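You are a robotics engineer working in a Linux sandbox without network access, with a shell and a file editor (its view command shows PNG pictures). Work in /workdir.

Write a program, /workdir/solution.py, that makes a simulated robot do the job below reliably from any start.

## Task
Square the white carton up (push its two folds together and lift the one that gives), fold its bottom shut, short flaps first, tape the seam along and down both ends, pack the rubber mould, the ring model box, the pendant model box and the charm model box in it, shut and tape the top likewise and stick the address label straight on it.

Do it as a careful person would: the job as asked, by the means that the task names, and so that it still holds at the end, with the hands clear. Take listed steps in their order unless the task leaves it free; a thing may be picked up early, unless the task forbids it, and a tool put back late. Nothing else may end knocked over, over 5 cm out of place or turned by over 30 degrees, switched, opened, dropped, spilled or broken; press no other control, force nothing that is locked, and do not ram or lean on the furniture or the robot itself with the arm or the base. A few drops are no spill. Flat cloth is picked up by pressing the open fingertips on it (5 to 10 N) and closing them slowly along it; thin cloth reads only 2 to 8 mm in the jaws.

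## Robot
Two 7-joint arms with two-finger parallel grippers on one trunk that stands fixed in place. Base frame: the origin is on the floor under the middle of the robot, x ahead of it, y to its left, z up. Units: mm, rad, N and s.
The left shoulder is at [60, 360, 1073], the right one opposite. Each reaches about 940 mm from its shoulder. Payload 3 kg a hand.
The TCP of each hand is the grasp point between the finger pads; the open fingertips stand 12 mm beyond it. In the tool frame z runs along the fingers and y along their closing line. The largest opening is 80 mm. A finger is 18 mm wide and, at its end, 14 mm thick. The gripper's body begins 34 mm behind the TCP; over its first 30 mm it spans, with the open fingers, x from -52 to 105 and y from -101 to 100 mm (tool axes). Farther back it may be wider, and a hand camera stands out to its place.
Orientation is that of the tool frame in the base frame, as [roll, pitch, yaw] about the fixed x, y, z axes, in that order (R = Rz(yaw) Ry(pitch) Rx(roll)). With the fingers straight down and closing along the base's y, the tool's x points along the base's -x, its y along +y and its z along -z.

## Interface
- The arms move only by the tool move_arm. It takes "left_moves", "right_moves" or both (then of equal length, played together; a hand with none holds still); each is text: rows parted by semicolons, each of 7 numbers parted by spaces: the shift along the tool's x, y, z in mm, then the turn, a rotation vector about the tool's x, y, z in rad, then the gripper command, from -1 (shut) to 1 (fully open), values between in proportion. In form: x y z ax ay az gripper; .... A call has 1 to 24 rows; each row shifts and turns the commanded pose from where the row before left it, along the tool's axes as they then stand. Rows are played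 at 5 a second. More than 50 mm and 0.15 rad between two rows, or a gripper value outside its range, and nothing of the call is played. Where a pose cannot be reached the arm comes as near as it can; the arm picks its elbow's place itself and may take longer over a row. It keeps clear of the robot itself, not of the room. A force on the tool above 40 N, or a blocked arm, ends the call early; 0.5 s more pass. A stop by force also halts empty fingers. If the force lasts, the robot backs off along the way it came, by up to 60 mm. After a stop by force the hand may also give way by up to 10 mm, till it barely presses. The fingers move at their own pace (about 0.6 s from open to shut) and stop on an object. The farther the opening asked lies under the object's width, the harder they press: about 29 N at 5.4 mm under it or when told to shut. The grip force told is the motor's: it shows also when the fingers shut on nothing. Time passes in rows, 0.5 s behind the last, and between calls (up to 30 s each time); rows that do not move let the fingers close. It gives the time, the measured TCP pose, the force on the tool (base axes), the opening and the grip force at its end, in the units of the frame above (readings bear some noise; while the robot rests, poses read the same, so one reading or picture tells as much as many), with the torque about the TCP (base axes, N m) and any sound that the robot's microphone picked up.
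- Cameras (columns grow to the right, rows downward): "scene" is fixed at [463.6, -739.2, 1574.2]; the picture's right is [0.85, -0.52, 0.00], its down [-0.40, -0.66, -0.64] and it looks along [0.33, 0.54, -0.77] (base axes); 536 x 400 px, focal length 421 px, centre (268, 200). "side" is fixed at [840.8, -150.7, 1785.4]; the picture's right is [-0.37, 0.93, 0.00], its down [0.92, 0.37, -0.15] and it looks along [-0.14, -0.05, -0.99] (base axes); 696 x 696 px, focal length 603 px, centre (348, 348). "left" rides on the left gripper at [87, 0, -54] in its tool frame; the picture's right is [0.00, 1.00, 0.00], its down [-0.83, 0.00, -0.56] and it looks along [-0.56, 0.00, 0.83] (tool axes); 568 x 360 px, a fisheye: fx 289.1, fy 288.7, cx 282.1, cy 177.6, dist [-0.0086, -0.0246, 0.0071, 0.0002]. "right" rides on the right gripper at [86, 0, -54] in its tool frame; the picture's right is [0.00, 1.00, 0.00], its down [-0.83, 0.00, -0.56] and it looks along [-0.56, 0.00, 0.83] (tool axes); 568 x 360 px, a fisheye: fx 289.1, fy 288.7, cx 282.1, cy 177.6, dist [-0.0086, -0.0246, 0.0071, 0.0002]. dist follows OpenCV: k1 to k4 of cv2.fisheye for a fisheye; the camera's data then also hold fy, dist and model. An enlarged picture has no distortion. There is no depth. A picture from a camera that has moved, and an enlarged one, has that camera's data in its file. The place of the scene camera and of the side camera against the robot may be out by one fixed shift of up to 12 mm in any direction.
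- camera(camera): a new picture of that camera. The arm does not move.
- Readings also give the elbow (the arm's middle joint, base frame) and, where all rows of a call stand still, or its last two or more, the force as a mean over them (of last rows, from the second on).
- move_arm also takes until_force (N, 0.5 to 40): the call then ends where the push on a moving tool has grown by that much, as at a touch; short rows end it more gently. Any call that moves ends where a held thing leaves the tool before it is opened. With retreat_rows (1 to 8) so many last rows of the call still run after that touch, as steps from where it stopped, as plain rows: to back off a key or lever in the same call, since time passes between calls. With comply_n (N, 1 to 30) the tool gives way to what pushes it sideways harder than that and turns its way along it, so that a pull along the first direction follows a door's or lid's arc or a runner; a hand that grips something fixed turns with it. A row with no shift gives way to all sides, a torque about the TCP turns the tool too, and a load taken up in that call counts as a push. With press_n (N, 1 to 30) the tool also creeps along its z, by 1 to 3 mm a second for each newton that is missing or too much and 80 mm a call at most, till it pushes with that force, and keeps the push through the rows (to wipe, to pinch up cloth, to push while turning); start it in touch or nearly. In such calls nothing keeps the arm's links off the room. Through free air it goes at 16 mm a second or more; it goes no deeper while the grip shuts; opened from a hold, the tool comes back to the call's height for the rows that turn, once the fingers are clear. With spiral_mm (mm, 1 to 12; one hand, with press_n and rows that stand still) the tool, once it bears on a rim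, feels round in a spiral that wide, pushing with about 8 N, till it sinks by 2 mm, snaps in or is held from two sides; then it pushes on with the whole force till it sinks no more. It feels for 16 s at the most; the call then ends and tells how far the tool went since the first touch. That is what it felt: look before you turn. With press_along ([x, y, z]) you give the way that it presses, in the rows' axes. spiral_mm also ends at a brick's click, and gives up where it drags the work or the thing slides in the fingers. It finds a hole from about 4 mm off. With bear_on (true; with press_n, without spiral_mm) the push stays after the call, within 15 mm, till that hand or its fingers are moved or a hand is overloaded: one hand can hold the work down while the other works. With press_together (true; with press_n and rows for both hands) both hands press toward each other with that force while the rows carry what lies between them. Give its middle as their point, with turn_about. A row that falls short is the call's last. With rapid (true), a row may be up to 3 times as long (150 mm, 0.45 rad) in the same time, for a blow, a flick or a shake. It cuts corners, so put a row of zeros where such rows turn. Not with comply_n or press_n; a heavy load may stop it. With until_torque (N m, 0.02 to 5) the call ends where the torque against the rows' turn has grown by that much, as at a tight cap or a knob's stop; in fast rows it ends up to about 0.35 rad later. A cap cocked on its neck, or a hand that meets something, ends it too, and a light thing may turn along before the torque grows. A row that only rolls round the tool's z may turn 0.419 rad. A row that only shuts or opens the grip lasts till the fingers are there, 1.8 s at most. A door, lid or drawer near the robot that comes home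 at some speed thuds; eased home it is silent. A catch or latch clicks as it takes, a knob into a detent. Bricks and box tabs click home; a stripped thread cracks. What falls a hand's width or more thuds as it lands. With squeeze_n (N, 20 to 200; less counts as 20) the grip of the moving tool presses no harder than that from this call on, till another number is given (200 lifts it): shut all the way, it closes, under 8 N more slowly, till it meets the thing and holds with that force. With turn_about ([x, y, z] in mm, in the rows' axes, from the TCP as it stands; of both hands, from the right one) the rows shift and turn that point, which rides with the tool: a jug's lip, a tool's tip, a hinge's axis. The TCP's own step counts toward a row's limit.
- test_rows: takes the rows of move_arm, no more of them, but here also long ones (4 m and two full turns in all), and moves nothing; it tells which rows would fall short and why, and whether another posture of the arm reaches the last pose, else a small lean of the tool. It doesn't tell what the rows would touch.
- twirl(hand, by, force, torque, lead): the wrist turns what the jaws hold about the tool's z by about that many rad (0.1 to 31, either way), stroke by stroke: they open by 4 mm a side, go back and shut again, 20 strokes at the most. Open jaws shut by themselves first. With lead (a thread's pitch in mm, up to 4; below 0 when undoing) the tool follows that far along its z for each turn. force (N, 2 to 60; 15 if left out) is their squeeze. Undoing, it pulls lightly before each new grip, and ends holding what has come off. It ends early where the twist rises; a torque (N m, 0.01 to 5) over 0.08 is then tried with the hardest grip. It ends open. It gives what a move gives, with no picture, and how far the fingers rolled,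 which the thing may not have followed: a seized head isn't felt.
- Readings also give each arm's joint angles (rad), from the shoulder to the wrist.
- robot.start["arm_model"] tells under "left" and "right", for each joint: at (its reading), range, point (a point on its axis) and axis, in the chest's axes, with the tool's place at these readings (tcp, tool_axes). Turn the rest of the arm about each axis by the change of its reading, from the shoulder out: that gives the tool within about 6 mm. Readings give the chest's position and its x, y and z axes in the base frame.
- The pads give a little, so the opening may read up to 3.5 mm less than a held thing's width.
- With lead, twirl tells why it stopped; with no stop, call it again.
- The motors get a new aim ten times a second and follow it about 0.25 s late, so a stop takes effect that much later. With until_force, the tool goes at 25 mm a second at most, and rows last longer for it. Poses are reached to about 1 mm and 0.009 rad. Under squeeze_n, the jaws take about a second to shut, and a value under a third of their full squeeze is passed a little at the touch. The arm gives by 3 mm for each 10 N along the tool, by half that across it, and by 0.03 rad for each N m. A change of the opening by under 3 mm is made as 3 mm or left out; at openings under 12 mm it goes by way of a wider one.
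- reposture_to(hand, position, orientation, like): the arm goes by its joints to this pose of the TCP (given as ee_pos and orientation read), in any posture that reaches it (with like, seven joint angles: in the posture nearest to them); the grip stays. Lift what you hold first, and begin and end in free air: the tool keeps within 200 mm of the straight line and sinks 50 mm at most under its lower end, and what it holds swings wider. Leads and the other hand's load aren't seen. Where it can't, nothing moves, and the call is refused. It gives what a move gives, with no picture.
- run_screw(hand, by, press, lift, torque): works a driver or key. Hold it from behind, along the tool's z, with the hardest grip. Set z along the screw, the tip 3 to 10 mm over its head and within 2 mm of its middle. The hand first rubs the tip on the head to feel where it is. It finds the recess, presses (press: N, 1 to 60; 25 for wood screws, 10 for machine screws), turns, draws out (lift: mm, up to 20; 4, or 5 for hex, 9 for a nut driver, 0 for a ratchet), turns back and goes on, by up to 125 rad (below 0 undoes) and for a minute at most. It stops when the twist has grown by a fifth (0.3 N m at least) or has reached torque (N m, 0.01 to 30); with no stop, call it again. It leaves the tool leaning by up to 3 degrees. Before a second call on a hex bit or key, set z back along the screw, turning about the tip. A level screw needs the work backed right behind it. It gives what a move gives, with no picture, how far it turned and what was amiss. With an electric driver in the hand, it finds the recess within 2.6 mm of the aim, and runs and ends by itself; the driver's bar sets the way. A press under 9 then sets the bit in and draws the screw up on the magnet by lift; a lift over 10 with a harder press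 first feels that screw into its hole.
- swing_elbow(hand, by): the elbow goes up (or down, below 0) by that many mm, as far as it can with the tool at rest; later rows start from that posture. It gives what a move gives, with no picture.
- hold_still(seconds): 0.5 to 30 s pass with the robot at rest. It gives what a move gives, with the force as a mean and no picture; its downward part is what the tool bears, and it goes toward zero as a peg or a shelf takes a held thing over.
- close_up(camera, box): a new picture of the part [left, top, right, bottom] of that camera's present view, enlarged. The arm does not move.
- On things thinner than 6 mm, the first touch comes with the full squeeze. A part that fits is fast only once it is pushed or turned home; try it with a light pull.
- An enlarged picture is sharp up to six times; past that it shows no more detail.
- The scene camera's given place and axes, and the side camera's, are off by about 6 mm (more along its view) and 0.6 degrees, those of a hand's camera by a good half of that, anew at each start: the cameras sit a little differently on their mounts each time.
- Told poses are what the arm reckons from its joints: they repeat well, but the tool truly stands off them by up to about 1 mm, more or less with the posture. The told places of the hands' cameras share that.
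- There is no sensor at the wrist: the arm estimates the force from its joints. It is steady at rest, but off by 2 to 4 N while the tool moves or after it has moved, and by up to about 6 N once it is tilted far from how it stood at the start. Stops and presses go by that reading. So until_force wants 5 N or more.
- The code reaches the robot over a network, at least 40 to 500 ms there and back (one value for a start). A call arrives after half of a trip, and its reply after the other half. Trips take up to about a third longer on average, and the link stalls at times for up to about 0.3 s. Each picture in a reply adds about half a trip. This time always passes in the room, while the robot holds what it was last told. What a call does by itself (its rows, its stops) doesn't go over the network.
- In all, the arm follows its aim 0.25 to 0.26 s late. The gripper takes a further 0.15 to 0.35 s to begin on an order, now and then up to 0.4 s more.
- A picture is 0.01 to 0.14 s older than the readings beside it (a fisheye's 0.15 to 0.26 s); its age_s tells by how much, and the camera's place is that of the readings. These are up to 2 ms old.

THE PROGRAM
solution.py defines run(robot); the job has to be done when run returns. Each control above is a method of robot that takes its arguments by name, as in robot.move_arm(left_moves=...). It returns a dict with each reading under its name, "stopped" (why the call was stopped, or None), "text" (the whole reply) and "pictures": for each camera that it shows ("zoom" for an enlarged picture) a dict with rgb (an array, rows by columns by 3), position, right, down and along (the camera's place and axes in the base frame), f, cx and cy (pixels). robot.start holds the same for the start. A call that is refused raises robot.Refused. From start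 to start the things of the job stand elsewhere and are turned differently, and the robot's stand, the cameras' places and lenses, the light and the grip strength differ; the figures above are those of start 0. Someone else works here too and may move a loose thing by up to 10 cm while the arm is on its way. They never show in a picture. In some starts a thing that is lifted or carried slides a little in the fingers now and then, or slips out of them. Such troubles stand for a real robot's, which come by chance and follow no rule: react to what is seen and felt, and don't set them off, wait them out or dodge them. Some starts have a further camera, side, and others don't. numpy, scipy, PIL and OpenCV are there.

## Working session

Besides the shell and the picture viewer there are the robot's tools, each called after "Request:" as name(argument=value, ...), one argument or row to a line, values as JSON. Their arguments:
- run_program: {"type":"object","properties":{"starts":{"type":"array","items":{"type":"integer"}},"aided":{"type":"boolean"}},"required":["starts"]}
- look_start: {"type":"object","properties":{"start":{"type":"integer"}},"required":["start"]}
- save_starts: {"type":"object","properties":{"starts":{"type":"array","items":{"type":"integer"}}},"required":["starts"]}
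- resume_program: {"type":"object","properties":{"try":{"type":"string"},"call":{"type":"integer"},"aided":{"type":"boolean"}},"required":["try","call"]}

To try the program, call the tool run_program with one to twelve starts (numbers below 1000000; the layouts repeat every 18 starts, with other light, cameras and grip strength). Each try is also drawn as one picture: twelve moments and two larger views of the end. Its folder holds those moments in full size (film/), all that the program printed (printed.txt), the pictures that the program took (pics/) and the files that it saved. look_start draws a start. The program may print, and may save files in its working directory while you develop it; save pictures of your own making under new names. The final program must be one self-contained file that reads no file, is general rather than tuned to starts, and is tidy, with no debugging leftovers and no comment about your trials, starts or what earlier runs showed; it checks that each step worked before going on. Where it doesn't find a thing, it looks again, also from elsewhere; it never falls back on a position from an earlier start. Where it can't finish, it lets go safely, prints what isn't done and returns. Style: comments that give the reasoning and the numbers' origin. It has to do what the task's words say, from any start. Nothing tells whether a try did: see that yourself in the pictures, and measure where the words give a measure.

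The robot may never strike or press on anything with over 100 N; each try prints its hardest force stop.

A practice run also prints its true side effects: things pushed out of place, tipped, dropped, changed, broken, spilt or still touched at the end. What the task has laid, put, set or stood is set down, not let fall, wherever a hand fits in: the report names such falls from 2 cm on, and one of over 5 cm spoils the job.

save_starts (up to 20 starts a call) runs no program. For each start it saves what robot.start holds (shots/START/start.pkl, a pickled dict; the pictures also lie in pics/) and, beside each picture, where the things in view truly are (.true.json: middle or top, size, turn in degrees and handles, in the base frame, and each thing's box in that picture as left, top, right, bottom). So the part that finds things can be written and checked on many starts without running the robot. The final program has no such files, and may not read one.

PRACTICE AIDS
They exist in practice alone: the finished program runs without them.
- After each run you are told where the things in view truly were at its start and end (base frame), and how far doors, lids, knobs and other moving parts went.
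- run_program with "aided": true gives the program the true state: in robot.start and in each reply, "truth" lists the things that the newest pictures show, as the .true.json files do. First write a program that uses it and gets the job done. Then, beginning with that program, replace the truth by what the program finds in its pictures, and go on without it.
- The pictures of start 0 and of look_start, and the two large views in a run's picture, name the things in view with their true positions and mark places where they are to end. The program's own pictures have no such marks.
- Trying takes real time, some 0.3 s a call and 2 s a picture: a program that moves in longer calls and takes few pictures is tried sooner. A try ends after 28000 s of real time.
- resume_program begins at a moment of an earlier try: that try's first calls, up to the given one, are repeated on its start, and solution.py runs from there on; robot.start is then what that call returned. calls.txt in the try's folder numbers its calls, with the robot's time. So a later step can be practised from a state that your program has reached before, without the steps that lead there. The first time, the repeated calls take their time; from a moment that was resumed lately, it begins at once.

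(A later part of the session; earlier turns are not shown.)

```bash
cd /workdir && cat src/d_paths.py src/f_sites.py
```

```text
# ---------------------------------------------------------------- hand paths
# Each is given in the frame of the thing worked on, so that the same path serves to choose
# a place for the work and to do it. The squared carton's frame lies amid its walls, x along
# its length (away from the robot), y to the left, z up.

LENGTH, WIDTH, BOARD, FLAP = 210, 150, 3.5, 76      # inside; the wall creases are inside, too
LONG_CREASE, SHORT_CREASE = 48, 44.5                # the flaps' creases, from the walls' middle
RIM = LONG_CREASE + FLAP                            # the edge of an upright long flap
LID = LONG_CREASE + BOARD / 2                       # the outside of a shut end
OUTER = vec(LENGTH / 2 + BOARD, WIDTH / 2 + BOARD)  # the outside of the walls
FLAT = LENGTH + WIDTH + 1                           # fold to fold, as delivered
TIP = 12                                            # fingertips beyond the TCP
SIDE = {"left": 1, "right": -1}


def fingertips(point, toward, tilt):
    """A leaning hand whose lowest fingertip edge (the tips are 18 wide) is at a height."""
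    return Pose(point + 9 * abs(sin(tilt)) * Z, lean(toward, tilt)).back(TIP)


def before(grasp):
    """Short of a grasp, where the hand's camera sees the whole thing."""
    return grasp + 45 * grasp.R[:, 0] * (1, 1, 0) + 100 * Z


def dragging(height):
    """Ways to bear on the middle of the flat or shut carton. Only upright pads grip card."""
    return [fingertips(height * Z, toward, 0) for toward in (Y, X, -Y, -X)]


def pinching():
    """Ways to take the open carton by an upright long flap, 15 mm below its edge."""
    return [Pose(vec(0, side * (OUTER[1] - BOARD / 2), RIM - 15), lean(toward, 0))
            for toward in (X, -X) for side in (-1, 1)]


SLIDE = 80      # the carton slides along as it opens, which leaves both hands room at its ends
OPENING = (0, 2, 8, 8.3, 8.6, 9, 10, 12, 14, 16, 20, *range(24, 91, 6))


def squaring(hand, angle):
    """A hand on its fold of the carton opened by an angle (frame: under the flat carton's middle).

    The right fingers lean, so that the fold rides on them and can turn. The squeeze of
    10 mm (20 N) makes the carton open rather than lift, and is eased once it has. From
    54 degrees on the wall bears on the block on the left hand's back instead; that hand
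    rises a little faster than the wall, which would else wedge under it.
    """
    squeeze = np.interp(angle, [0, 2, 8, 9, 16, 40, 66, 90], [0, 3, 3, 10, 10, 3, 5, 3]) * X
    fold = (np.interp(angle, [20, 72], [0, SLIDE]) - FLAT / 2) * X
    wall = X * cos(angle) + Z * sin(angle)
    proud = BOARD * sin(angle) * X
    if hand == "right":
        foot = vec(LENGTH + 7, 0, np.interp(angle, [0, 2, 20, 60], [15, 10, 10, 13]))
        return Pose(fold + foot + WIDTH * wall + proud - squeeze, lean(-X, -15))
    R = lean(X, np.clip((angle - 50) / 4, 0, 10))
    if angle < 54:
        return Pose(fold + vec(-9, 0, np.interp(angle, [36, 42, 48], [15, 16, 20])) + squeeze, R)
    return Pose(fold + 8 * Z + 66 * wall - proud + squeeze - R @ vec(-46, 0, -38), R)


def beside_fold(hand, height):
    return squaring(hand, 0) + vec(-12 * SIDE[hand], 0, height)


LYING = Pose(vec(SLIDE + (LENGTH - FLAT) / 2, 0, OUTER[1]), turn(X, 90))    # where squaring leaves it


def locking():
    """The left hand folds in the near short flap of the lying carton.

    The hand is nearly level, with the upper long flap between palm and camera, and turns
    toward the opening so that the palm stays off the wall's edge. Its fingertip's corner
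    pushes 45 to 37 mm from the crease.
    """
    path = []
    for angle in range(-20, 116, 9):
        R = turn(X, -90) @ lean(-turn(Z, np.clip(angle / 2 - 15, 0, 35)) @ X, -82)
        corner = vec(-OUTER[0], 20, SHORT_CREASE) + (45 - angle / 12) * vec(sin(angle), 0, cos(angle))
        path.append(Pose(corner - R @ vec(0, -14, TIP), R))
    return [path[0].back(15) + 170 * Y, path[0].back(15)] + path


def rolled(carton, axis, angle, shape):
    """A carton's pose turned about a level axis through it, and resting on the bench again."""
    turned = Pose(carton.p, turn(axis, angle) @ carton.R)
    return turned + ((carton @ shape)[..., 2].min() - (turned @ shape)[..., 2].min()) * Z


def rolling(hand, carton, axis, angle, shape, grasp):
    """One of two level hands that take the carton between them and roll its top away.

    axis points to the left hand, grasp is that hand's point on the carton. The cameras start
    underneath, as only then the wrists have half a turn to go. The hands rock on their
    fingertips by 6 degrees to keep camera and wrist off the bench. 4.5 mm of squeeze a
    side make 9 N. Gives approach, carry and retreat.
    """
    inward, point = -SIDE[hand] * axis, carton.R @ grasp
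    point = point - (point @ axis) * (axis + inward)
    grip = carton.inverse() @ Pose(carton.p + point, axes(inward, np.cross(Z, inward)))

    def hold(roll, lift, gap):
        rocked = grip @ Pose(0 * Z, turn(Y, 6 * cos(roll)))
        return (rolled(carton, axis, roll, shape) @ rocked).back(TIP) + (lift * Z - gap * inward)

    return ([hold(0, 130, 45), hold(0, 0, 25), hold(0, 0, -4.5)],
            [hold(roll, 14, -4.5) for roll in range(0, angle + 1, 10)] + [hold(angle, 1, -4.5)],
            [hold(angle, 1, 25), hold(angle, 130, 45)])


def creasing(end, start=0):
    """The right hand folds a short flap (end: 1 far, -1 near) in from some angle to past level.

    Pushed on its face, a flap would slide the light carton away; so the pads bear on its
    edge and drag that round. The right long flap stands between palm and camera, and the
    camera's stalk over it limits the depth.
    """
    def at(angle, above):
        crease = vec(end * (OUTER[0] - BOARD / 2), -32, SHORT_CREASE)
        return fingertips(crease + FLAP * vec(-end * sin(angle), 0, cos(angle)) + above * Z, Y, -8)

    arc = [at(a, np.interp(a, [0, 50], [-6, -2])) for a in np.linspace(start, 103, 24)]
    return [at(start, 125 - FLAP * cos(start)), at(start, 8)] + arc + [at(90, 125)]


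def holding_short_flaps(gap=0):
    """The open right hand keeps both short flaps down, leaving the left long flap room.

    It comes down astride the gap between their edges, and follows the higher edge inward.
    """
    return [fingertips(vec(x * gap, y, SHORT_CREASE + z), Y, -8)
            for x, y, z in ((0, -32, 190), (1, -32, 95), (1, -34, 48), (-1.5, -38, 20), (-2, -42, -14))]


def folding(hand, start=0):
    """A hand drags the edge of the long flap on its side round by the ends of its pads.

    It comes from outside and nudges the carton by 5 mm, so that the edge is sure to lie amid
    the pads. Then it presses by 7 mm, which makes 13 N. Past 45 degrees the lower rim of the
    fingertips takes over, on the flap's face. Gives approach, both halves of the fold, and
    the way back as the flap springs up.
    """
    inward = -SIDE[hand] * Y

    def flap(angle):
        return Z * cos(angle) + inward * sin(angle)

    def at(angle, beyond, short=0):
        crease = LONG_CREASE * Z + (5 - short - OUTER[1] + BOARD / 2) * inward
        rolled_on = np.interp(angle, [45, 90], [0, 1]) * Z - 9 * (flap(max(angle, 45)) - flap(45))
        return Pose(crease + (FLAP + 1 + beyond) * flap(angle) + rolled_on, lean(inward, 45)).back(TIP + 1)

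    return ([at(-30, 125), at(start, 40, 20), at(start, 0, 20), at(start, 0)],
            [at(*k) for k in np.linspace((start, -7), (40, -9), 10)], [at(a, -9) for a in range(45, 96, 5)],
            [at(a, -8) for a in range(90, 39, -10)] + [at(30, 45), at(-30, 125)])


def holding_long_flaps():
    """The left hand keeps both long flaps down at the near end, a pad on each."""
    return [fingertips(vec(-60, 0, LID + z), X, 12) for z in (115, 70, -6)]


def steadying():
    """The left hand gives way to the tape gun, then bears on the lid beside the seam."""
    return [fingertips(vec(-70, 0, LID + 70), X, 18), fingertips(vec(-60, 170, LID + 80), turn(Z, -40) @ X, 30)] + [
        fingertips(vec(-20, y, LID + z), -Y, 30) for y, z in ((130, 70), (55, 30), (55, 3))]


# The tape gun's frame lies at its roller, x from handle to nose, y toward the blade.
GUN_GRIP = Pose(vec(-184, 33, 0), lean(X, 0))       # the handle, as near the roller as it goes
ROLLER = 12


def gun_at(x, z, swing):
    """The hand with the roller over the seam, the nose down, then swung toward the near end."""
    nose = -Z * cos(swing) - X * sin(swing)
    return Pose(vec(x, 0, LID + z), np.column_stack([nose, np.cross(-Y, nose), -Y])) @ GUN_GRIP


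def taping(onward):
    """The gun's way in parts: to the far wall, up it and onto the lid, along the seam in two
    stretches, round the near corner, down the near wall, the cut, and away.

    On the far wall the gun pries the jaws apart at 6 N, so a deep and growing press keeps
    just that force. At the corners the roller eases off, lest it catch on the edges. For
    the cut the gun swings back till its blade meets the wall. The hand comes back by 540 mm
    in all, nearly its whole reach, so between the stretches the carton may slide onward.
    """
    wall = OUTER[0] + ROLLER
    return [[gun_at(*k) + (i > 2) * onward * X for k in part] for i, part in enumerate((
        ((wall + 20, 110, 25), (wall + 15, 30, 38), (wall + 12, -55, 38)),
        ((wall - 13, -55, 38), (wall - 18, -8, 38), (wall - 12, 4, 36), (112, 12, 32), (100, 10, 25), (90, 9, 20)),
        ((40, 9, 15),),
        ((40, 9, 15), (-20, 9, 0), (-100, 9, -15)),
        ((-108, 10, -18), (-117, 8, -42), (-wall, 0, -62), (-wall - 1, -10, -70)),
        ((1 - wall, -58, -70),),
        [(-wall - out, -58, swing) for out, swing in ((1, -45), (1, -41), (1, -38), (2, -35), (5, -34), (8, -34))],
        ((-wall - 25, -58, -35), (-wall - 25, 70, -20))))]


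# The hand fits into the carton only at its middle, palm along it, and leaning so far that the
# camera tucks in under the wrist. Then it is 146 mm wide, with the TCP 21 mm from a long wall.
# Any deeper than DEEPEST the wrist would wedge against the other long flap.
STOOP, INSET, DEEPEST = 32, 21, -4
FLOOR = BOARD / 2 - LONG_CREASE


def holds(name, to_pack):
    """The ways to take one of the goods, the roomiest for the jaws first.

    To pack it, the leaning hand takes it by its very top, so that it will clear the wall by
    5 mm. The flat mould is held so that it dips, as it would else not reach the floor.
    """
    size = np.ptp(GOODS[name].shape, (0, 1))
    ways = [(toward, abs(size @ toward) / 2) for toward in (X, -X, Y, -Y)]
    if to_pack:
        dip = 16 if size[2] < 25 else 2
        inset = INSET - 5 - size[2] * sin(dip)
        return [Pose((half - inset) * toward + (size + 3) * Z, lean(toward, STOOP - dip)) for toward, half in ways]
    return [Pose(k * (half - 12) * toward + (size - 5) * Z, lean(toward, 0))
            for pair in (ways[:2], ways[2:]) for k in (0, -1, 1) for toward, half in pair]


def packing(side, height):
    """The hand goes down along a long wall (1: left, -1: right) to a height over the floor.

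    It sidesteps, so that load, camera and block each pass the flaps' edges with room to spare.
    """
    way = ((-7, RIM + 90), (-7, RIM + 45), (-7, RIM + 17), (5, RIM + 11), (5, RIM - 2), (-5, RIM - 45),
           (-5, RIM - 68), (-3, RIM - 85), (-3, max(FLOOR + height, DEEPEST)))
    return [Pose(vec(0, side * (WIDTH / 2 - INSET + y), z), lean(side * Y, STOOP)) for y, z in way]


def holding_label(slope, above, ahead=0):
    """The left hand with the label's free end (label's frame; x away from that end).

    The first 38 mm stay straight in the jaws, sloping down to where the label bends.
    """
    R = axes(X * cos(slope) - Z * sin(slope), X * sin(slope) + Z * cos(slope))
    return Pose(vec(ahead - 19, 0, above), R).back(31)


def labelling():
    """The label's drooping end lands first and stays put while the rest comes down on the lid.
    Gives that way, and the way on which the jaws then slip off the glue."""
    return [[holding_label(*k) for k in part] for part in (
        ((30, 140, 15), (30, 70, 15), (30, 50, 15), (33, 35, 6), (38, 20, 0), (45, 4, -3)),
        ((45, 9, -18), (45, 11, -40)))]


def dabbing(x, tilt=0):
    """The right hand comes down onto the label; leaning, it leaves the left one room."""
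    return [fingertips(vec(x + (z - 4) * sin(tilt), 0, z), -X, tilt) for z in (90, 4)]


# ---------------------------------------------------------------- choosing where to work

OPEN, SHUT = np.zeros(4), np.full(4, 90.0)
# The two rolls. Their grasps are high enough for the cameras, which reach down by 100 mm.
STANDING_UP = (-X, 90, carton_shape(OPEN, OPEN), vec(-OUTER[0], 52, 10))
TURNING_OVER = (Y, 180, carton_shape(OPEN, SHUT), vec(0, OUTER[1], -10))
HANDLE = Pose(vec(44.5, 0, 29), lean(X, 0))     # the hand on the lying gun
GUN_LOAD = filled(HANDLE.inverse() @ THINGS["gun"].bulk)
LABEL = spot(4, 34, LID)        # beside the seam, as the leaflet shows; laying it draws it back by 4 mm
OFFERED = spot(0, 0, 75)        # the label on its feeder
FIXED = ["leaflet", "feeder", "gun"]


def sparse(path):
    """A path without the poses that lie close behind another."""
    kept = path[:1]
    for pose in path[1:]:
        if max(pose.gap(kept[-1]) / (30, 0.15)) > 1 or pose is path[-1]:
            kept.append(pose)
    return subdivide([kept], 60, 0.25)[0]


class Work:
    """What the hands do with the carton in one place: paths in its frame, the hardest first.

    yaws and depths are the headings and the span of x worth trying. During the first path
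    the other hand is at the poses beside. swept are balls for what moves besides the hands.
    berth is the room that the goods have to leave round it all.
    """

    def __init__(self, yaws, paths, depths=(0, 800), beside=(), swept=(), berth=4, onward=0):
        self.yaws, self.depths, self.beside, self.berth, self.onward = yaws, depths, room_for(beside), berth, onward
        self.paths = [(hand, sparse(path)) for hand, path in paths]
        swept = [carried(*stacked(path), HAND_BALLS) for _, path in self.paths] + list(swept)
        balls = np.vstack([each.reshape(-1, 4) for each in swept])
        self.balls = balls[np.unique(np.round(balls / 20), axis=0, return_index=True)[1]]


def helping_to_tape(onward):
    hold = holding_long_flaps()
    return hold + [pose + onward * X for pose in hold[-1:] + steadying()]


def sealing(onward):
    gun = sum(taping(onward), [])
    return Work(range(-42, 25, 6),
                [("right", gun), ("left", helping_to_tape(onward)),
                 ("right", creasing(1) + creasing(-1) + holding_short_flaps())]
                + [(hand, sum(folding(hand)[:3], [])) for hand in HANDS],
                (580 - onward, 740 - onward), holding_long_flaps(),
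                [carried(*stacked(sparse(gun)), GUN_LOAD), filled(carton_shape(OPEN, SHUT) + onward * X)],
                onward=onward)


ERECTING = Work(
    range(-120, -69, 6),
    [(hand, sum(rolling(hand, LYING, *STANDING_UP), [])) for hand in HANDS] + [("left", LYING @ locking())]
    + [(hand, [beside_fold(hand, 0)] + [squaring(hand, a) for a in OPENING]) for hand in HANDS])
SEALING = [sealing(onward) for onward in (0, 70, 140, 200)]
FLIPPING = Work(range(-36, 25, 6), [(hand, sum(rolling(hand, spot(0, 0, 0), *TURNING_OVER), [])) for hand in HANDS])
FILLING = Work(range(-48, -11, 6), [("right", packing(side, 0)) for side in (-1, 1)], berth=70)
ADDRESSING = Work(
    range(-96, 1, 12),
    [("right", LABEL @ dabbing(40, 30)), ("left", LABEL @ sum(labelling(), [])),
     ("right", LABEL @ (dabbing(48) + dabbing(-48)))], beside=LABEL @ labelling()[1])


class Planner:
    """Chooses places for the carton that leave the arms ease and the other things alone."""

    def __init__(self, rig, eyes):
        self.rig, self.eyes = rig, eyes

    def gaps(self, poses, balls, names):
        """For balls carried to each of several upright poses, the gap to each of some things."""
        gaps, (p, R) = [np.full(len(poses), 1e3)], stacked(poses)
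        for shape in [self.rig.room[name] for name in names if name in self.rig.room]:
            low = (poses[0] @ balls[:, :3])[:, 2] - balls[:, 3] < shape[..., 2].max() + 25
            gaps.append(np.concatenate([clearance(carried(p[i:i + 50], R[i:i + 50], balls[low]), shape)
                                        for i in range(0, len(p), 50)]))
        return np.array(gaps)

    def footing(self, poses):
        """How far the middle two thirds of the carton's outline keep from the bench's edge."""
        return carried(*stacked(poses), filled(brick(170, 100, 1)))[..., 0].min(1) - self.eyes.front

    def ease(self, sites, shape, work, ease, least):
        """Cuts a guess of the ease at some sites down to that of the arms; 0 where it is under least."""
        for k, (hand, path) in enumerate(work.paths):
            hopeful = np.flatnonzero(ease > least)
            if len(hopeful):
                ease[hopeful] = np.minimum(ease[hopeful], self.rig.arms[hand].postures(
                    [sites[i] @ path for i in hopeful], self.rig.obstacles("carton", *GOODS), 24,
                    work=path[0].inverse() @ [*shape, *(() if k else work.beside)])[1])
        return np.where(ease > least, ease, 0)

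    def site(self, start, shape, works, stuck):
        """The best of some ways to do a piece of work, and the best pose for it.

        25 mm of room count as much as 0.25 of ease; more is no use. Each of the goods in the
        way would have to be moved first, and so would the carton; that counts against a site.
        """
        best, score = None, -np.inf
        for work in works:
            sites = [start] + [spot(x, y, start.p[2], yaw) for y in range(-460, 41, 20) for yaw in work.yaws
                               for x in np.arange(max(self.eyes.front + 70, work.depths[0]), work.depths[1], 15)]
            balls = np.vstack([filled(shape), work.balls])
            room = np.vstack([self.gaps(sites, balls, FIXED), self.gaps(sites, balls, stuck) - work.berth,
                              self.footing(sites) - 10]).min(0).clip(None, 25) / 100
            cost = 0.03 * (self.gaps(sites, balls, GOODS) < work.berth).sum(0) + np.array(
                [0.04 * (site is not start) + start.gap(site) @ (1e-4, 1e-2) for site in sites])
            order = np.argsort(cost - room)
            for batch in np.array_split(order, len(order) // 100 + 1):
                least = np.maximum(score + 0.01 + cost[batch], 0)
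                ease = self.ease([sites[i] for i in batch], shape, work, room[batch], least)
                if ease.any():
                    i = np.where(ease > 0, ease - cost[batch], -np.inf).argmax()
                    best, score = (work, sites[batch[i]]), ease[i] - cost[batch[i]]
                    self.last = ease[i], room[batch[i]], cost[batch[i]], work.onward
        if not best:
            raise Trouble("the bench has no place with room and reach for the next step")
        return best

    def slide(self, start, goal, shape, stuck):
        """A way for the carton over the bench, straight or by way of one other pose."""
        balls, ways = filled(shape), []
        spread = np.linspace(0, 1, 80)[:, None] * np.random.default_rng(0).normal(size=(80, 3))
        for x, y, yaw in spread * (80, 80, 30):
            way = subdivide([[start, start.toward(goal, 0.5) @ spot(x, y, 0, yaw), goal]], 25, 0.14)[0]
            room = self.gaps(way[1:], balls, FIXED + stuck).min()
            hit = (self.gaps(way[1:], balls, GOODS).min(1) < 4).sum()
            ways.append((min(room, self.footing(way).min(), 15) - 8 * hit - 0.2 * len(way), way))
        return max(ways, key=lambda each: each[0])[1]
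```

```bash
cd /workdir && cat src/e_eyes.py
```

```text
# ---------------------------------------------------------------- finding things

class Thing:
    """What to look for: the colour and shape of a telling part, and the room the whole takes up."""

    def __init__(self, colour, shape, bulk=None, detail=None):
        self.colour, self.shape, self.bulk = colour, shape, shape if bulk is None else bulk
        self.detail = detail

    def locate(self, guess, pictures, rise):
        if self.detail is None:
            return locate(self.shape, guess, pictures, self.colour, rise=rise)
        return locate(np.vstack([self.shape, self.detail]), guess, pictures, None, rise=rise)


GOODS = {"rubber mould": Thing("green", brick(66, 48, 21)),
         "ring model box": Thing("red", brick(52, 52, 36)),
         "pendant model box": Thing("blue", brick(70, 48, 30)),
         "charm model box": Thing("amber", brick(60, 45, 30))}
# The flat carton lies on its left part only. The gun is known by its handle (x toward its
# roll), the feeder by the label on it (x away from the label's free end).
THINGS = {"carton": Thing("white", boxes((-178, 30, -122, 122, 6, 7), (-80, 178, -123, 123, 11, 12),
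                                          (-180, 180, -47, 47, 6, 8))),
          "gun": Thing("red", boxes((-64, 64, -10.5, 10.5, 14, 44)),
                       boxes((-66, 70, -12, 12, 0, 46), (66, 178, -30, 82, 0, 59), (150, 242, -48, 25, 0, 59)),
                       spot(121, 26.5, 55) @ disc(35.7)),
          "feeder": Thing("white", boxes((-57, 57, -38, 38, 74.5, 75)),
                          boxes((-33, 86, -61, 61, 0, 76), (-57, -33, -38, 38, 70, 76))),
          **GOODS}
LEAFLET = Pose(0 * Z, turn(Y, 30)) @ boxes((0, 3, -210, 210, 0, 300))      # an A3 sheet, leaning back
CAMERA = vec(86.5, 0, -54)      # in the tool frame; it looks 34 degrees past the fingers' direction
# Camera x, y, heading and angle from the vertical. They cover the arms' common reach, and their
# headings differ widely so that they also show how the cameras are mounted.
SURVEY = {"left": ((430, 250, 0, 25), (460, -60, 60, 30), (480, 0, -15, 18), (600, 420, -80, 45)),
          "right": ((500, -240, 10, 22), (600, -200, -75, 35), (430, -520, 0, 25), (600, -580, 80, 45))}


def viewpoint(place, yaw, angle):
    R = lean(turn(Z, yaw) @ X, angle - 34)
    return Pose(place - R @ CAMERA, R)


def carton_shape(lower, upper, skew=90):
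    """The opened carton: how far in the flaps of each end are, and the angle between its walls.

    The flaps are listed as far, left, near, right. Shut ones join, as tape hides their seam.
    """
    parts = []
    sides = 2 * [(LENGTH / 2, WIDTH / 2, SHORT_CREASE), (WIDTH / 2, LENGTH / 2, LONG_CREASE)]
    for k, (out, half, height) in enumerate(sides):
        side = spot(0, 0, 0, 90 * k)
        parts.append(side @ boxes((out, out + BOARD, -half, half, -height, height)))
        for end, angle in ((-1, lower[k]), (1, upper[k])):
            crease = side @ Pose(vec(out + BOARD / 2, 0, height), turn(Y, -angle))
            parts.append(crease @ brick(BOARD, 2 * half - 4, FLAP + (angle == 90)) * (1, 1, end))
    return np.vstack(parts) @ np.array([X, vec(cos(skew), sin(skew), 0), Z])


class Eyes:
    """The hand cameras and what they have found; keeps the rig's picture of the room up to date."""

    def __init__(self, rig):
        self.rig = rig
        self.mounts, self.bench_colour, self.places, self.heights = {}, {}, {}, {}
        self.rounds = dict.fromkeys(HANDS, 0)
        self.top = self.front = self.right = self.left = None
        self.lower = self.upper = self.skew = None      # of the carton, once it is opened

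    def shoot(self, hand):
        rig = self.rig
        picture = Picture(rig.robot.camera(camera=hand)["pictures"][hand], hand)
        jaw = rig.opening(hand) / 2
        finger = boxes((-11, 11, jaw - 2, jaw + 19, -34, 13), (-14, 16, jaw - 3, jaw + 35, -34, -12),
                       (-30, 33, 0, 100, -45, -31))
        picture.hide(rig.pose(hand) @ np.vstack([finger, finger * (1, -1, 1)]))
        if rig.load[hand] is not None:
            picture.hide(rig.pose(hand) @ (1.15 * rig.load[hand][None, :, :3]))
        picture.hide(np.array([ball[:3] + 0.9 * ball[3] * (2 * CORNERS - 1) @ picture.pose.R.T
                               for ball in rig.other_arm(hand)[0]
                               if (picture.pose.inverse() @ ball[:3])[2] > ball[3]]).reshape(-1, 8, 3))
        if self.mounts:
            picture.pose = picture.told @ self.mounts[hand]
            picture.sort_colours(self.bench_colour[hand])
        return picture

    def look(self, hand, target, yaw, distance=360, angle=35):
        """A picture of a point, from as near that heading as the arm comes with ease."""
        views = []
        for aside in (0, -20, 20, -45, 45, -75, 75):
            for slant in (angle, angle - 15, angle + 10):
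                ray = turn(Z, yaw + aside) @ vec(sin(slant), 0, -cos(slant))
                # The fingers hide the far side of the picture, so the camera aims beyond the point.
                views.append([viewpoint(target - distance * ray, yaw + aside, slant + 8)])
        self.rig.travel(hand, *views)
        return self.shoot(hand)

    def look_round(self, hand):
        """Pictures of that hand's half of the bench, from other places each time."""
        dx, dy, turned = ((0, 0, 0), (-30, 40, 10), (-30, -40, -10))[self.rounds[hand] % 3]
        self.rounds[hand] += 1
        self.rig.park(OTHER[hand])
        pictures = []
        for x, y, yaw, angle in SURVEY[hand]:
            self.rig.travel(hand, [viewpoint(vec(x + dx, y + dy, 1180), yaw + turned, angle)])
            pictures.append(self.shoot(hand))
        return pictures

    def survey(self):
        """Calibrates the cameras and finds the bench and all on it."""
        rig = self.rig
        lowest = min(rig.pose(hand).p[2] for hand in HANDS)
        rig.room["bench"] = boxes((200, 2000, -1500, 1500, 0, min(lowest, 980) - 40))
        pictures = self.look_round("left") + self.look_round("right")
        details = shared_details(pictures, lowest - 270)
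        self.mounts, points = calibrate(pictures, *details)
        for hand in HANDS:
            pixels = np.vstack([p.rgb[p.seen > 0.99] for p in pictures if p.hand == hand]).astype(float)
            self.bench_colour[hand] = np.median(pixels[pixels[:, 0] > 1.4 * pixels[:, 2]], axis=0)
        for picture in pictures:
            picture.pose = picture.told @ self.mounts[picture.hand]
            picture.sort_colours(self.bench_colour[picture.hand])
        # The lowest details are those on the flat carton.
        self.top = np.percentile(points[:, 2], 5) - 10
        self.furnish(pictures, points, rise=8)
        seen = np.median(list(self.heights.values())) - 1

        rig.travel("right", *[[Pose(p + 50 * Z, lean(X, 0)), Pose(p, lean(X, 0))]
                              for p in self.free_spots(vec(500, -400, 0), 50)[:30]])
        self.top = rig.touch("right", -75 * Z).p[2] - TIP - 0.5
        rig.shift("right", 120 * Z)
        self.mounts, points = calibrate(pictures, *details, rise=self.top - seen)
        for picture in pictures:
            picture.pose = picture.told @ self.mounts[picture.hand]
        self.furnish(pictures, points)

    def furnish(self, pictures, points, rise=0):
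        cells = plan(self.top, 2)
        bench = shown(pictures, cells, "bench") > 0.5
        self.front = cells[np.argmax(bench.sum(1) > 0.3 * bench.sum(1).max()), 0, 0]
        self.right, self.left = cells[0, bench.sum(0) > 0.4 * bench.sum(0).max(), 1][[0, -1]]
        # The benches on either side are not mapped; the arms keep above and off them.
        self.rig.room["bench"] = boxes((self.front, 2000, -1500, 1500, 0, self.top))
        self.rig.room["neighbours"] = boxes(*[
            (self.front + back, 2000, edge + side * aside, side * 1500, 0, self.top + height)
            for edge, side in ((self.left, 1), (self.right, -1))
            for back, aside, height in ((0, 30, 45), (300, 100, 280))])
        for name in THINGS:
            if not self.recognise(name, pictures, rise):
                raise Trouble("the %s was not found" % name)
        self.find_leaflet(pictures, points)

    def find_leaflet(self, pictures, points):
        """Its print gives many details in one leaning plane; its outline then gives its ends."""
        points = points[(points[:, 1] < self.left) & (points[:, 1] > self.right) & (points[:, 0] > self.front)]
        points = points[distances(points, self.rig.obstacles("leaflet")) > 15]
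        votes = []
        for yaw in range(-45, 46):
            local = spot(0, 0, self.top, yaw).inverse() @ points
            foot = local[:, 0] - local[:, 2] * sin(30) / cos(30)
            for x in foot[::len(foot) // 40 + 1]:
                along = local[np.abs(foot - x) < 4, 1]
                votes.append((len(along), x, np.percentile(along, [5, 95]).mean(), yaw))
        if votes:
            _, x, y, yaw = max(votes)
            guess = spot(0, 0, self.top, yaw) @ spot(x, y, 0)
            self.rig.room["leaflet"] = locate(LEAFLET, guess, pictures, "white", 40)[0] @ LEAFLET

    def recognise(self, name, pictures, rise=2):
        """Finds a thing in these pictures, where it was or else anywhere; gives its pose or None."""
        if name == "carton" and self.skew:
            return self.measure_carton(pictures)
        thing, rig = THINGS[name], self.rig

        def guesses():
            if name in self.places:
                yield spot(*self.places[name].p[:2], self.top, self.places[name].yaw)
            others = np.reshape(rig.obstacles(name, "bench", "neighbours"), (-1, 8, 3))
            rest = [picture.without(others) for picture in pictures]
            for guess in search(thing.shape, rest, thing.colour, self.top, rig.obstacles(name)):
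                yield self.facing(name, guess, pictures)
                if name in GOODS:
                    yield guess @ spot(0, 0, 0, 70)

        place = best_fit((thing.locate(guess, pictures, rise) for guess in guesses()), 0.6)
        if place:
            # The cameras' places are least sure along their view, so that is the way to the bench.
            self.heights[name] = place.p[2]
            view = np.mean([unit(place.p - picture.pose.p) for picture in pictures], axis=0)
            return self.place(name, place + view * (self.top - place.p[2]) / view[2])

    def place(self, name, pose):
        opened = name == "carton" and self.skew
        bulk = carton_shape(self.lower, self.upper, self.skew) if opened else THINGS[name].bulk
        self.places[name], self.rig.room[name] = pose, pose @ bulk
        return pose

    def measure_carton(self, pictures):
        """Fits the opened carton's pose, skew and upper flaps, from where it was or near there."""
        was = self.places["carton"]

        def pose(numbers):
            return Pose(was.p + vec(*numbers[:2], 0), turn(Z, numbers[2]) @ was.R)

        def model(numbers):
            return pose(numbers) @ carton_shape(self.lower, numbers[4:], numbers[3])

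        spread = vec(14, 14, 4, 6, *np.where(self.upper == 90, 0, 14))
        shifts = sorted(np.mgrid[-90:91:45, -90:91:45].reshape(2, -1).T, key=norm)
        numbers = best_fit((fit(model, vec(*shift, 0, self.skew, *self.upper), spread, pictures)
                            for shift in shifts), 0.65)
        if numbers is not None:
            self.skew, self.upper = numbers[3], numbers[4:]
            return self.place("carton", pose(numbers))

    def flap(self, k, pictures):
        """The angle of an upper flap. A fit only tries angles near the expected one; this tries all."""
        def support(angle):
            upper = np.where(np.arange(4) == k, angle, self.upper)
            shape = self.places["carton"] @ carton_shape(self.lower, upper, self.skew)
            return sum((picture.edges(shape, None, 2)[2].max(1) - 0.6).sum() for picture in pictures)

        # A flap in view adds about 50 at its true angle.
        best = max(range(-8, 91, 4), key=support)
        if support(best) > support(self.upper[k]) + 25:
            self.expect(k, best)
        return self.upper[k]

    def expect(self, flaps, angles):
        """Takes it that some upper flaps now stand at such angles."""
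        self.upper = self.upper.copy()
        self.upper[flaps] = angles
        self.place("carton", self.places["carton"])

    def taped(self, end, picture):
        """Whether tape runs along half the seam and 45 mm down that end (1: far, -1: near).

        Tape has over three times as much red to its blue as the card beside it; gloss lessens that.
        """
        lid = np.linspace(vec(5 * end, 0, LID), vec(100 * end, 0, LID), 12)
        wall = np.linspace(vec(OUTER[0] * end, 0, LID - 10), vec(OUTER[0] * end, 0, LID - 45), 12)
        points = np.vstack([lid, wall]) + vec(0, -45, 45)[:, None, None] * Y
        warmth = sample(picture.shade, picture.project(self.places["carton"] @ points)) @ vec(0, 1, -1) / 1.5
        return (warmth[0] - warmth[1:].mean(0) > 0.35).reshape(2, -1).mean(1).min() > 0.8

    def sees_packed(self, name):
        """Looks down into the open carton for one of the goods; a quarter of its top will do."""
        carton = self.places["carton"]
        picture = self.look("right", carton.p, carton.yaw, 380, 5)
        inside = np.insert(np.dstack(np.mgrid[-100:101:2, -72:73:2]), 2, 0, axis=2)
        return 4 * shown([picture], carton @ inside, GOODS[name].colour).sum() > 650

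    @staticmethod
    def facing(name, guess, pictures):
        """Settles which way round an oblong lies."""
        def evidence(pose):
            if name == "gun":
                return shown(pictures, pose @ boxes((100, 145, 5, 45, 50, 58)), "red", "amber").mean()
            if name == "feeder":
                return shown(pictures, pose @ boxes((65, 78, -45, 45, 74, 75)), "dark").mean()
            return pose.R[:, 0] @ vec(0.3, -1, 0)

        return max(guess, guess @ spot(0, 0, 0, 180), key=evidence)

    def find(self, name, hand, pictures):
        """Like recognise, but looks again, and then from all round, if the thing isn't seen."""
        place = self.recognise(name, pictures) if pictures else None
        if not place and name in self.places:
            place = self.recognise(name, [self.look(hand, self.places[name].p, 0, 420, 25)])
        for each in (hand, OTHER[hand]):
            place = place or self.recognise(name, self.look_round(each))
        if not place:
            raise Trouble("the %s was not found" % name)
        return place

    def free_spots(self, near, margin, swept=()):
        """Points on the bench with so much room round them, the nearest first."""
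        points = plan(self.top, 16).reshape(-1, 3)
        points = points[(points[:, 0] > self.front + margin) & (points[:, 1] > self.right + margin)
                        & (points[:, 1] < self.left - margin)]
        room = distances(points, self.rig.obstacles("bench"))
        for ball in swept:
            if ball[2] - ball[3] < self.top + 50:
                room = np.minimum(room, norm(points[:, :2] - ball[:2]) - ball[3])
        return sorted(points[room > margin], key=lambda p: norm((p - near)[:2]))
```

```bash
cd /workdir && cat runs/082_start10/log.txt | cut -c1-260; cat runs/082_start11/log.txt | cut -c1-260
```

```text
== 0 find the things #0 t=0
   hop right True d0.53 err 0.06 19.0s [-0.42  0.07  0.19  1.85 -0.19  1.12 -1.22] [-0.02  0.04 -0.27  1.83  0.21  1.29 -1.75] 
   STOP stopped in row 17 (right hand): the force on the tool passed its limit at 57 N (the readings are from after the stop); the commanded pose is now the m
== 1 square the carton up #44 t=76
  site [ 448. -120.  740.] -96  [0.25 0.25 0.16 0.  ] 17s
  see ring #53 [ 468.5 -210.4  739.9] 70.2 moved 2.6 2.1 q86/1 true [468.0, -210.0, 758.0] 70.0
picked t=115 l p[ 467.7 -210.4  901.5] F[ 0.1 -0.4 -2.7] o50.9
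  aside ring model box False 15.0 157
  see ring #66 [439.4 230.4 739.9] 72.6 moved 0.7 0.3 q86/1 true [440.0, 230.0, 758.0] 73.0
  see pendant #71 [527.5  21.2 739.9] 0.9 moved 1.1 0.1 q90/1 true [528.0, 21.0, 755.0] -179.0
picked t=145 l p[527.5  21.7 895.5] F[ 2.3 -0.5 -2. ] o47.0
  aside pendant model box False 15.0 115
  see pendant #83 [721.2 231.6 739.9] 0.7 moved 2.0 0.2 q90/1 true [721.0, 231.0, 755.0] -179.0
  see charm #86 [400.9 -48.5 739.9] -54.8 moved 2.0 0.3 q88/1 true [401.0, -49.0, 755.0] 125.0
picked t=172 l p[399.9 -48.7 895.4] F[ 0.6 -1.  -2.2] o44.1
  aside charm model box False 15.0 52
  see charm #100 [780.2 128.3 739.9] -100.2 moved 1.7 0.7 q88/1 true [780.0, 129.0, 755.0] 80.0
  see carton #109 [ 640.7 -282.7  739.9] -96.5 moved 1.8 0.1 q93/1 
  see carton #118 [ 455.2 -127.5  739.9] -97.7 moved 10.8 1.7 q93/1 
  see carton #121 [ 454.7 -127.7  739.9] -97.7 moved 0.6 0.1 q93/1 
  see carton #128 [ 449.5 -121.   739.9] -96.6 moved 2.3 0.6 q93/1 
  see carton #139 [ 450.1 -119.2  739.9] -96.8 moved 1.9 0.2 q95/1 
slack 1.3 [-0.48 -0.14  0.  ]
sq66 t=261 l p[467.4   7.7 769.8] F[ 2.4 13.8  4.9] o50.0 | r p[ 430.8 -288.4  888.9] F[ -1.6 -14.   -0.4] o50.0
sq90 t=264 l p[467.4  19.5 769.5] F[ 0.4  4.8 -1.5] o50.0 | r p[ 436.4 -235.6  902.6] F[ 0.8 -2.3 -1. ] o50.0
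cradle t=268 l p[467.1  19.4 768.7] F[ 0.9  3.7 -2.4] o50.0 | r p[ 436.  -238.7  889.4] F[ 0.8 -0.5 17.7] o50.0
  see carton #155 [ 448.5 -130.6  818.4] -97.1 moved 7.0 0.3 q97/1 sk99.9 [ 5. -2. -0.  3.] TRUE [ 450.  -131.8  818. ] y-97.0 sk[98.7]  
  see carton #159 [ 449.2 -145.7  818.4] -97.1 moved 15.2 0.0 q98/1 sk88.4 [-1.  1.  1. -4.] TRUE [ 448.5 -145.   818.8] y-97.0 sk[88.4]  
  see carton #163 [ 449.4 -143.1  818.4] -96.9 moved 2.6 0.2 q98/1 sk90.2 [-0.  1.  1. -4.] TRUE [ 449.  -142.8  818.8] y-97.0 sk[90.1]  
lock t=304 l p[409.6 -60.  840.3] F[-0.3  0.7 -3.5] o0.0 | r p[ 434.  -261.1  889.6] F[ 1.1 -3.1 16.7] o50.0
  see carton #177 [ 466.7 -140.1  818.4] -105.1 moved 17.5 8.2 q98/1 sk88.7 [-0.  1. 36. -3.] TRUE [ 466.5 -140.5  818.5] y-105.0 sk[88.7] lb37 
  see carton #182 [ 466.3 -140.1  818.4] -104.7 moved 0.4 0.4 q87/1 sk83.8 [-1. -2. 35. -4.] TRUE [ 466.  -139.   819.5] yNone sk[83.5] fb-2 lb36 
#182 Traceback (most recent call last):
    pickle.dump(dict(i=i+1,n=robot.n,state={k:plain({a:b for a,b in vars(o).items() if a not in SKIP}) for k,o in parts(job).items()}),open('ck_%02d.pkl'%(i+1),'wb'))
_pickle.PicklingError: Can't pickle <class '<run_path>.Work'>: import of module '<run_path>' failed

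fail t=325 l p[ 358.4   -9.6 1063.8] F[ 0.  -1.5 -2.2] o0.0 | r p[ 421.7 -300.2 1023.2] F[ 0.7 -0.6  0.1] o50.0
  T v01_fail carton [467, -131, 743] y-105.0 t1 lbf=36 lw=83.5
== 0 find the things #0 t=0
   hop right True d0.53 err 0.02 18.3s [ 0.08  0.23 -0.32  2.16  0.37  0.8  -1.21] [-0.04  0.04 -0.24  1.84  0.21  1.29 -1.74] 
== 1 square the carton up #42 t=70
  site [ 532. -280.  740.] -102  [0.23 0.23 0.04 0.  ] 18s
  see carton #46 [ 542.8 -255.   740. ] -95.9 moved 0.5 0.1 q93/1 
  see carton #53 [ 534.8 -278.4  740. ] -101.8 moved 2.8 0.2 q91/1 
  see carton #64 [ 535.  -277.1  740. ] -101.6 moved 1.3 0.2 q95/1 
slack 0.4 [-0.65 -0.12 -0.1 ]
sq66 t=126 l p[ 564.6 -150.8  769.3] F[ 2.5 15.8  1.9] o50.1 | r p[ 499.9 -443.7  889.7] F[ -1.9 -13.1  -1.2] o50.1
sq90 t=129 l p[ 563.7 -139.9  768.4] F[ 0.8  4.1 -2.3] o50.1 | r p[ 511.6 -392.2  902.9] F[-2.9 -3.6 -0.5] o50.1
cradle t=134 l p[ 563.2 -139.7  767.7] F[ 0.9  3.2 -3.7] o50.1 | r p[ 511.2 -395.2  888.8] F[-4.1 -0.3 19.7] o50.4
  see carton #80 [ 532.3 -290.4  818.5] -101.2 moved 9.1 0.5 q97/1 sk98.7 [ 5. -2. -0. -1.] TRUE [ 533. -289.  818.] y-101.0 sk[98.6]  
  see carton #84 [ 529.9 -301.9  818.5] -101.1 moved 11.8 0.1 q98/1 sk89.9 [ 4. -2. -0. -1.] TRUE [ 530.8 -300.5  818.8] y-101.0 sk[89.7]  
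lock t=164 l p[ 495.  -218.6  841. ] F[-5.7 -0.4 -1.7] o0.0 | r p[ 508.1 -416.6  889.6] F[ 1.9 -0.2 21.1] o50.1
  see carton #100 [ 533.2 -301.7  818.5] -101.2 moved 3.4 0.1 q94/1 sk88.8 [-2.  0. 50. -2.] TRUE [ 531.5 -300.   818.5] y-101.0 sk[89.0] lb51 
  see carton #105 [ 532.7 -304.3  818.5] -101.4 moved 2.6 0.2 q95/1 sk86.4 [-2. -1. 49. -3.] TRUE [ 531.  -303.5  819. ] yNone sk[86.5] lb51 
#105 Traceback (most recent call last):
    pickle.dump(dict(i=i+1,n=robot.n,state={k:plain({a:b for a,b in vars(o).items() if a not in SKIP}) for k,o in parts(job).items()}),open('ck_%02d.pkl'%(i+1),'wb'))
_pickle.PicklingError: Can't pickle <class '<run_path>.Work'>: import of module '<run_path>' failed

fail t=185 l p[ 416.3 -179.  1063.8] F[ 0.6  1.6 -2.7] o0.0 | r p[ 497.4 -459.1 1020.6] F[1.7 0.7 0.9] o50.1
  T v01_fail carton [532, -299, 742] y-101.0 t0 lbf=51 lw=86.5
```

```bash
cd /workdir && ls runs/082_start10 | head -50; sed -n 15,46p runs/082_start10/calls.txt | cut -c1-420
```

```text
calls.txt
ck_01.pkl
ck_02.pkl
film
film.png
log.txt
pics
printed.txt
shot_0005.pkl
shot_0009.pkl
shot_0013.pkl
shot_0018.pkl
shot_0024.pkl
shot_0028.pkl
shot_0033.pkl
shot_0037.pkl
shot_0053.pkl
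shot_0066.pkl
shot_0071.pkl
shot_0083.pkl
shot_0086.pkl
shot_0100.pkl
shot_0109.pkl
shot_0118.pkl
shot_0121.pkl
shot_0128.pkl
shot_0138.pkl
shot_0139.pkl
shot_0155.pkl
shot_0159.pkl
shot_0163.pkl
shot_0177.pkl
shot_0182.pkl
solution.py
v01_fail.pkl
v01_fail.png
15 19.3 s reposture_to
16 20.9 s reposture_to
17 21.8 s move_arm
18 21.9 s camera
19 23.9 s reposture_to
20 25.6 s reposture_to
21 26.4 s move_arm
22 28.8 s reposture_to
23 30.4 s move_arm
24 30.5 s camera
25 32.4 s reposture_to
26 34.2 s reposture_to
27 35.0 s move_arm
28 35.1 s camera
29 36.8 s reposture_to
30 38.4 s reposture_to
31 40.0 s reposture_to
32 40.9 s move_arm
33 41.0 s camera
34 42.9 s reposture_to
35 44.7 s reposture_to
36 45.5 s move_arm
37 45.7 s camera
38 64.5 s reposture_to
39 66.1 s reposture_to
40 67.9 s reposture_to
41 69.7 s reposture_to
42 70.5 s move_arm
43 74.4 s move_arm
44 75.8 s move_arm
45 94.2 s move_arm
46 95.6 s reposture_to
```

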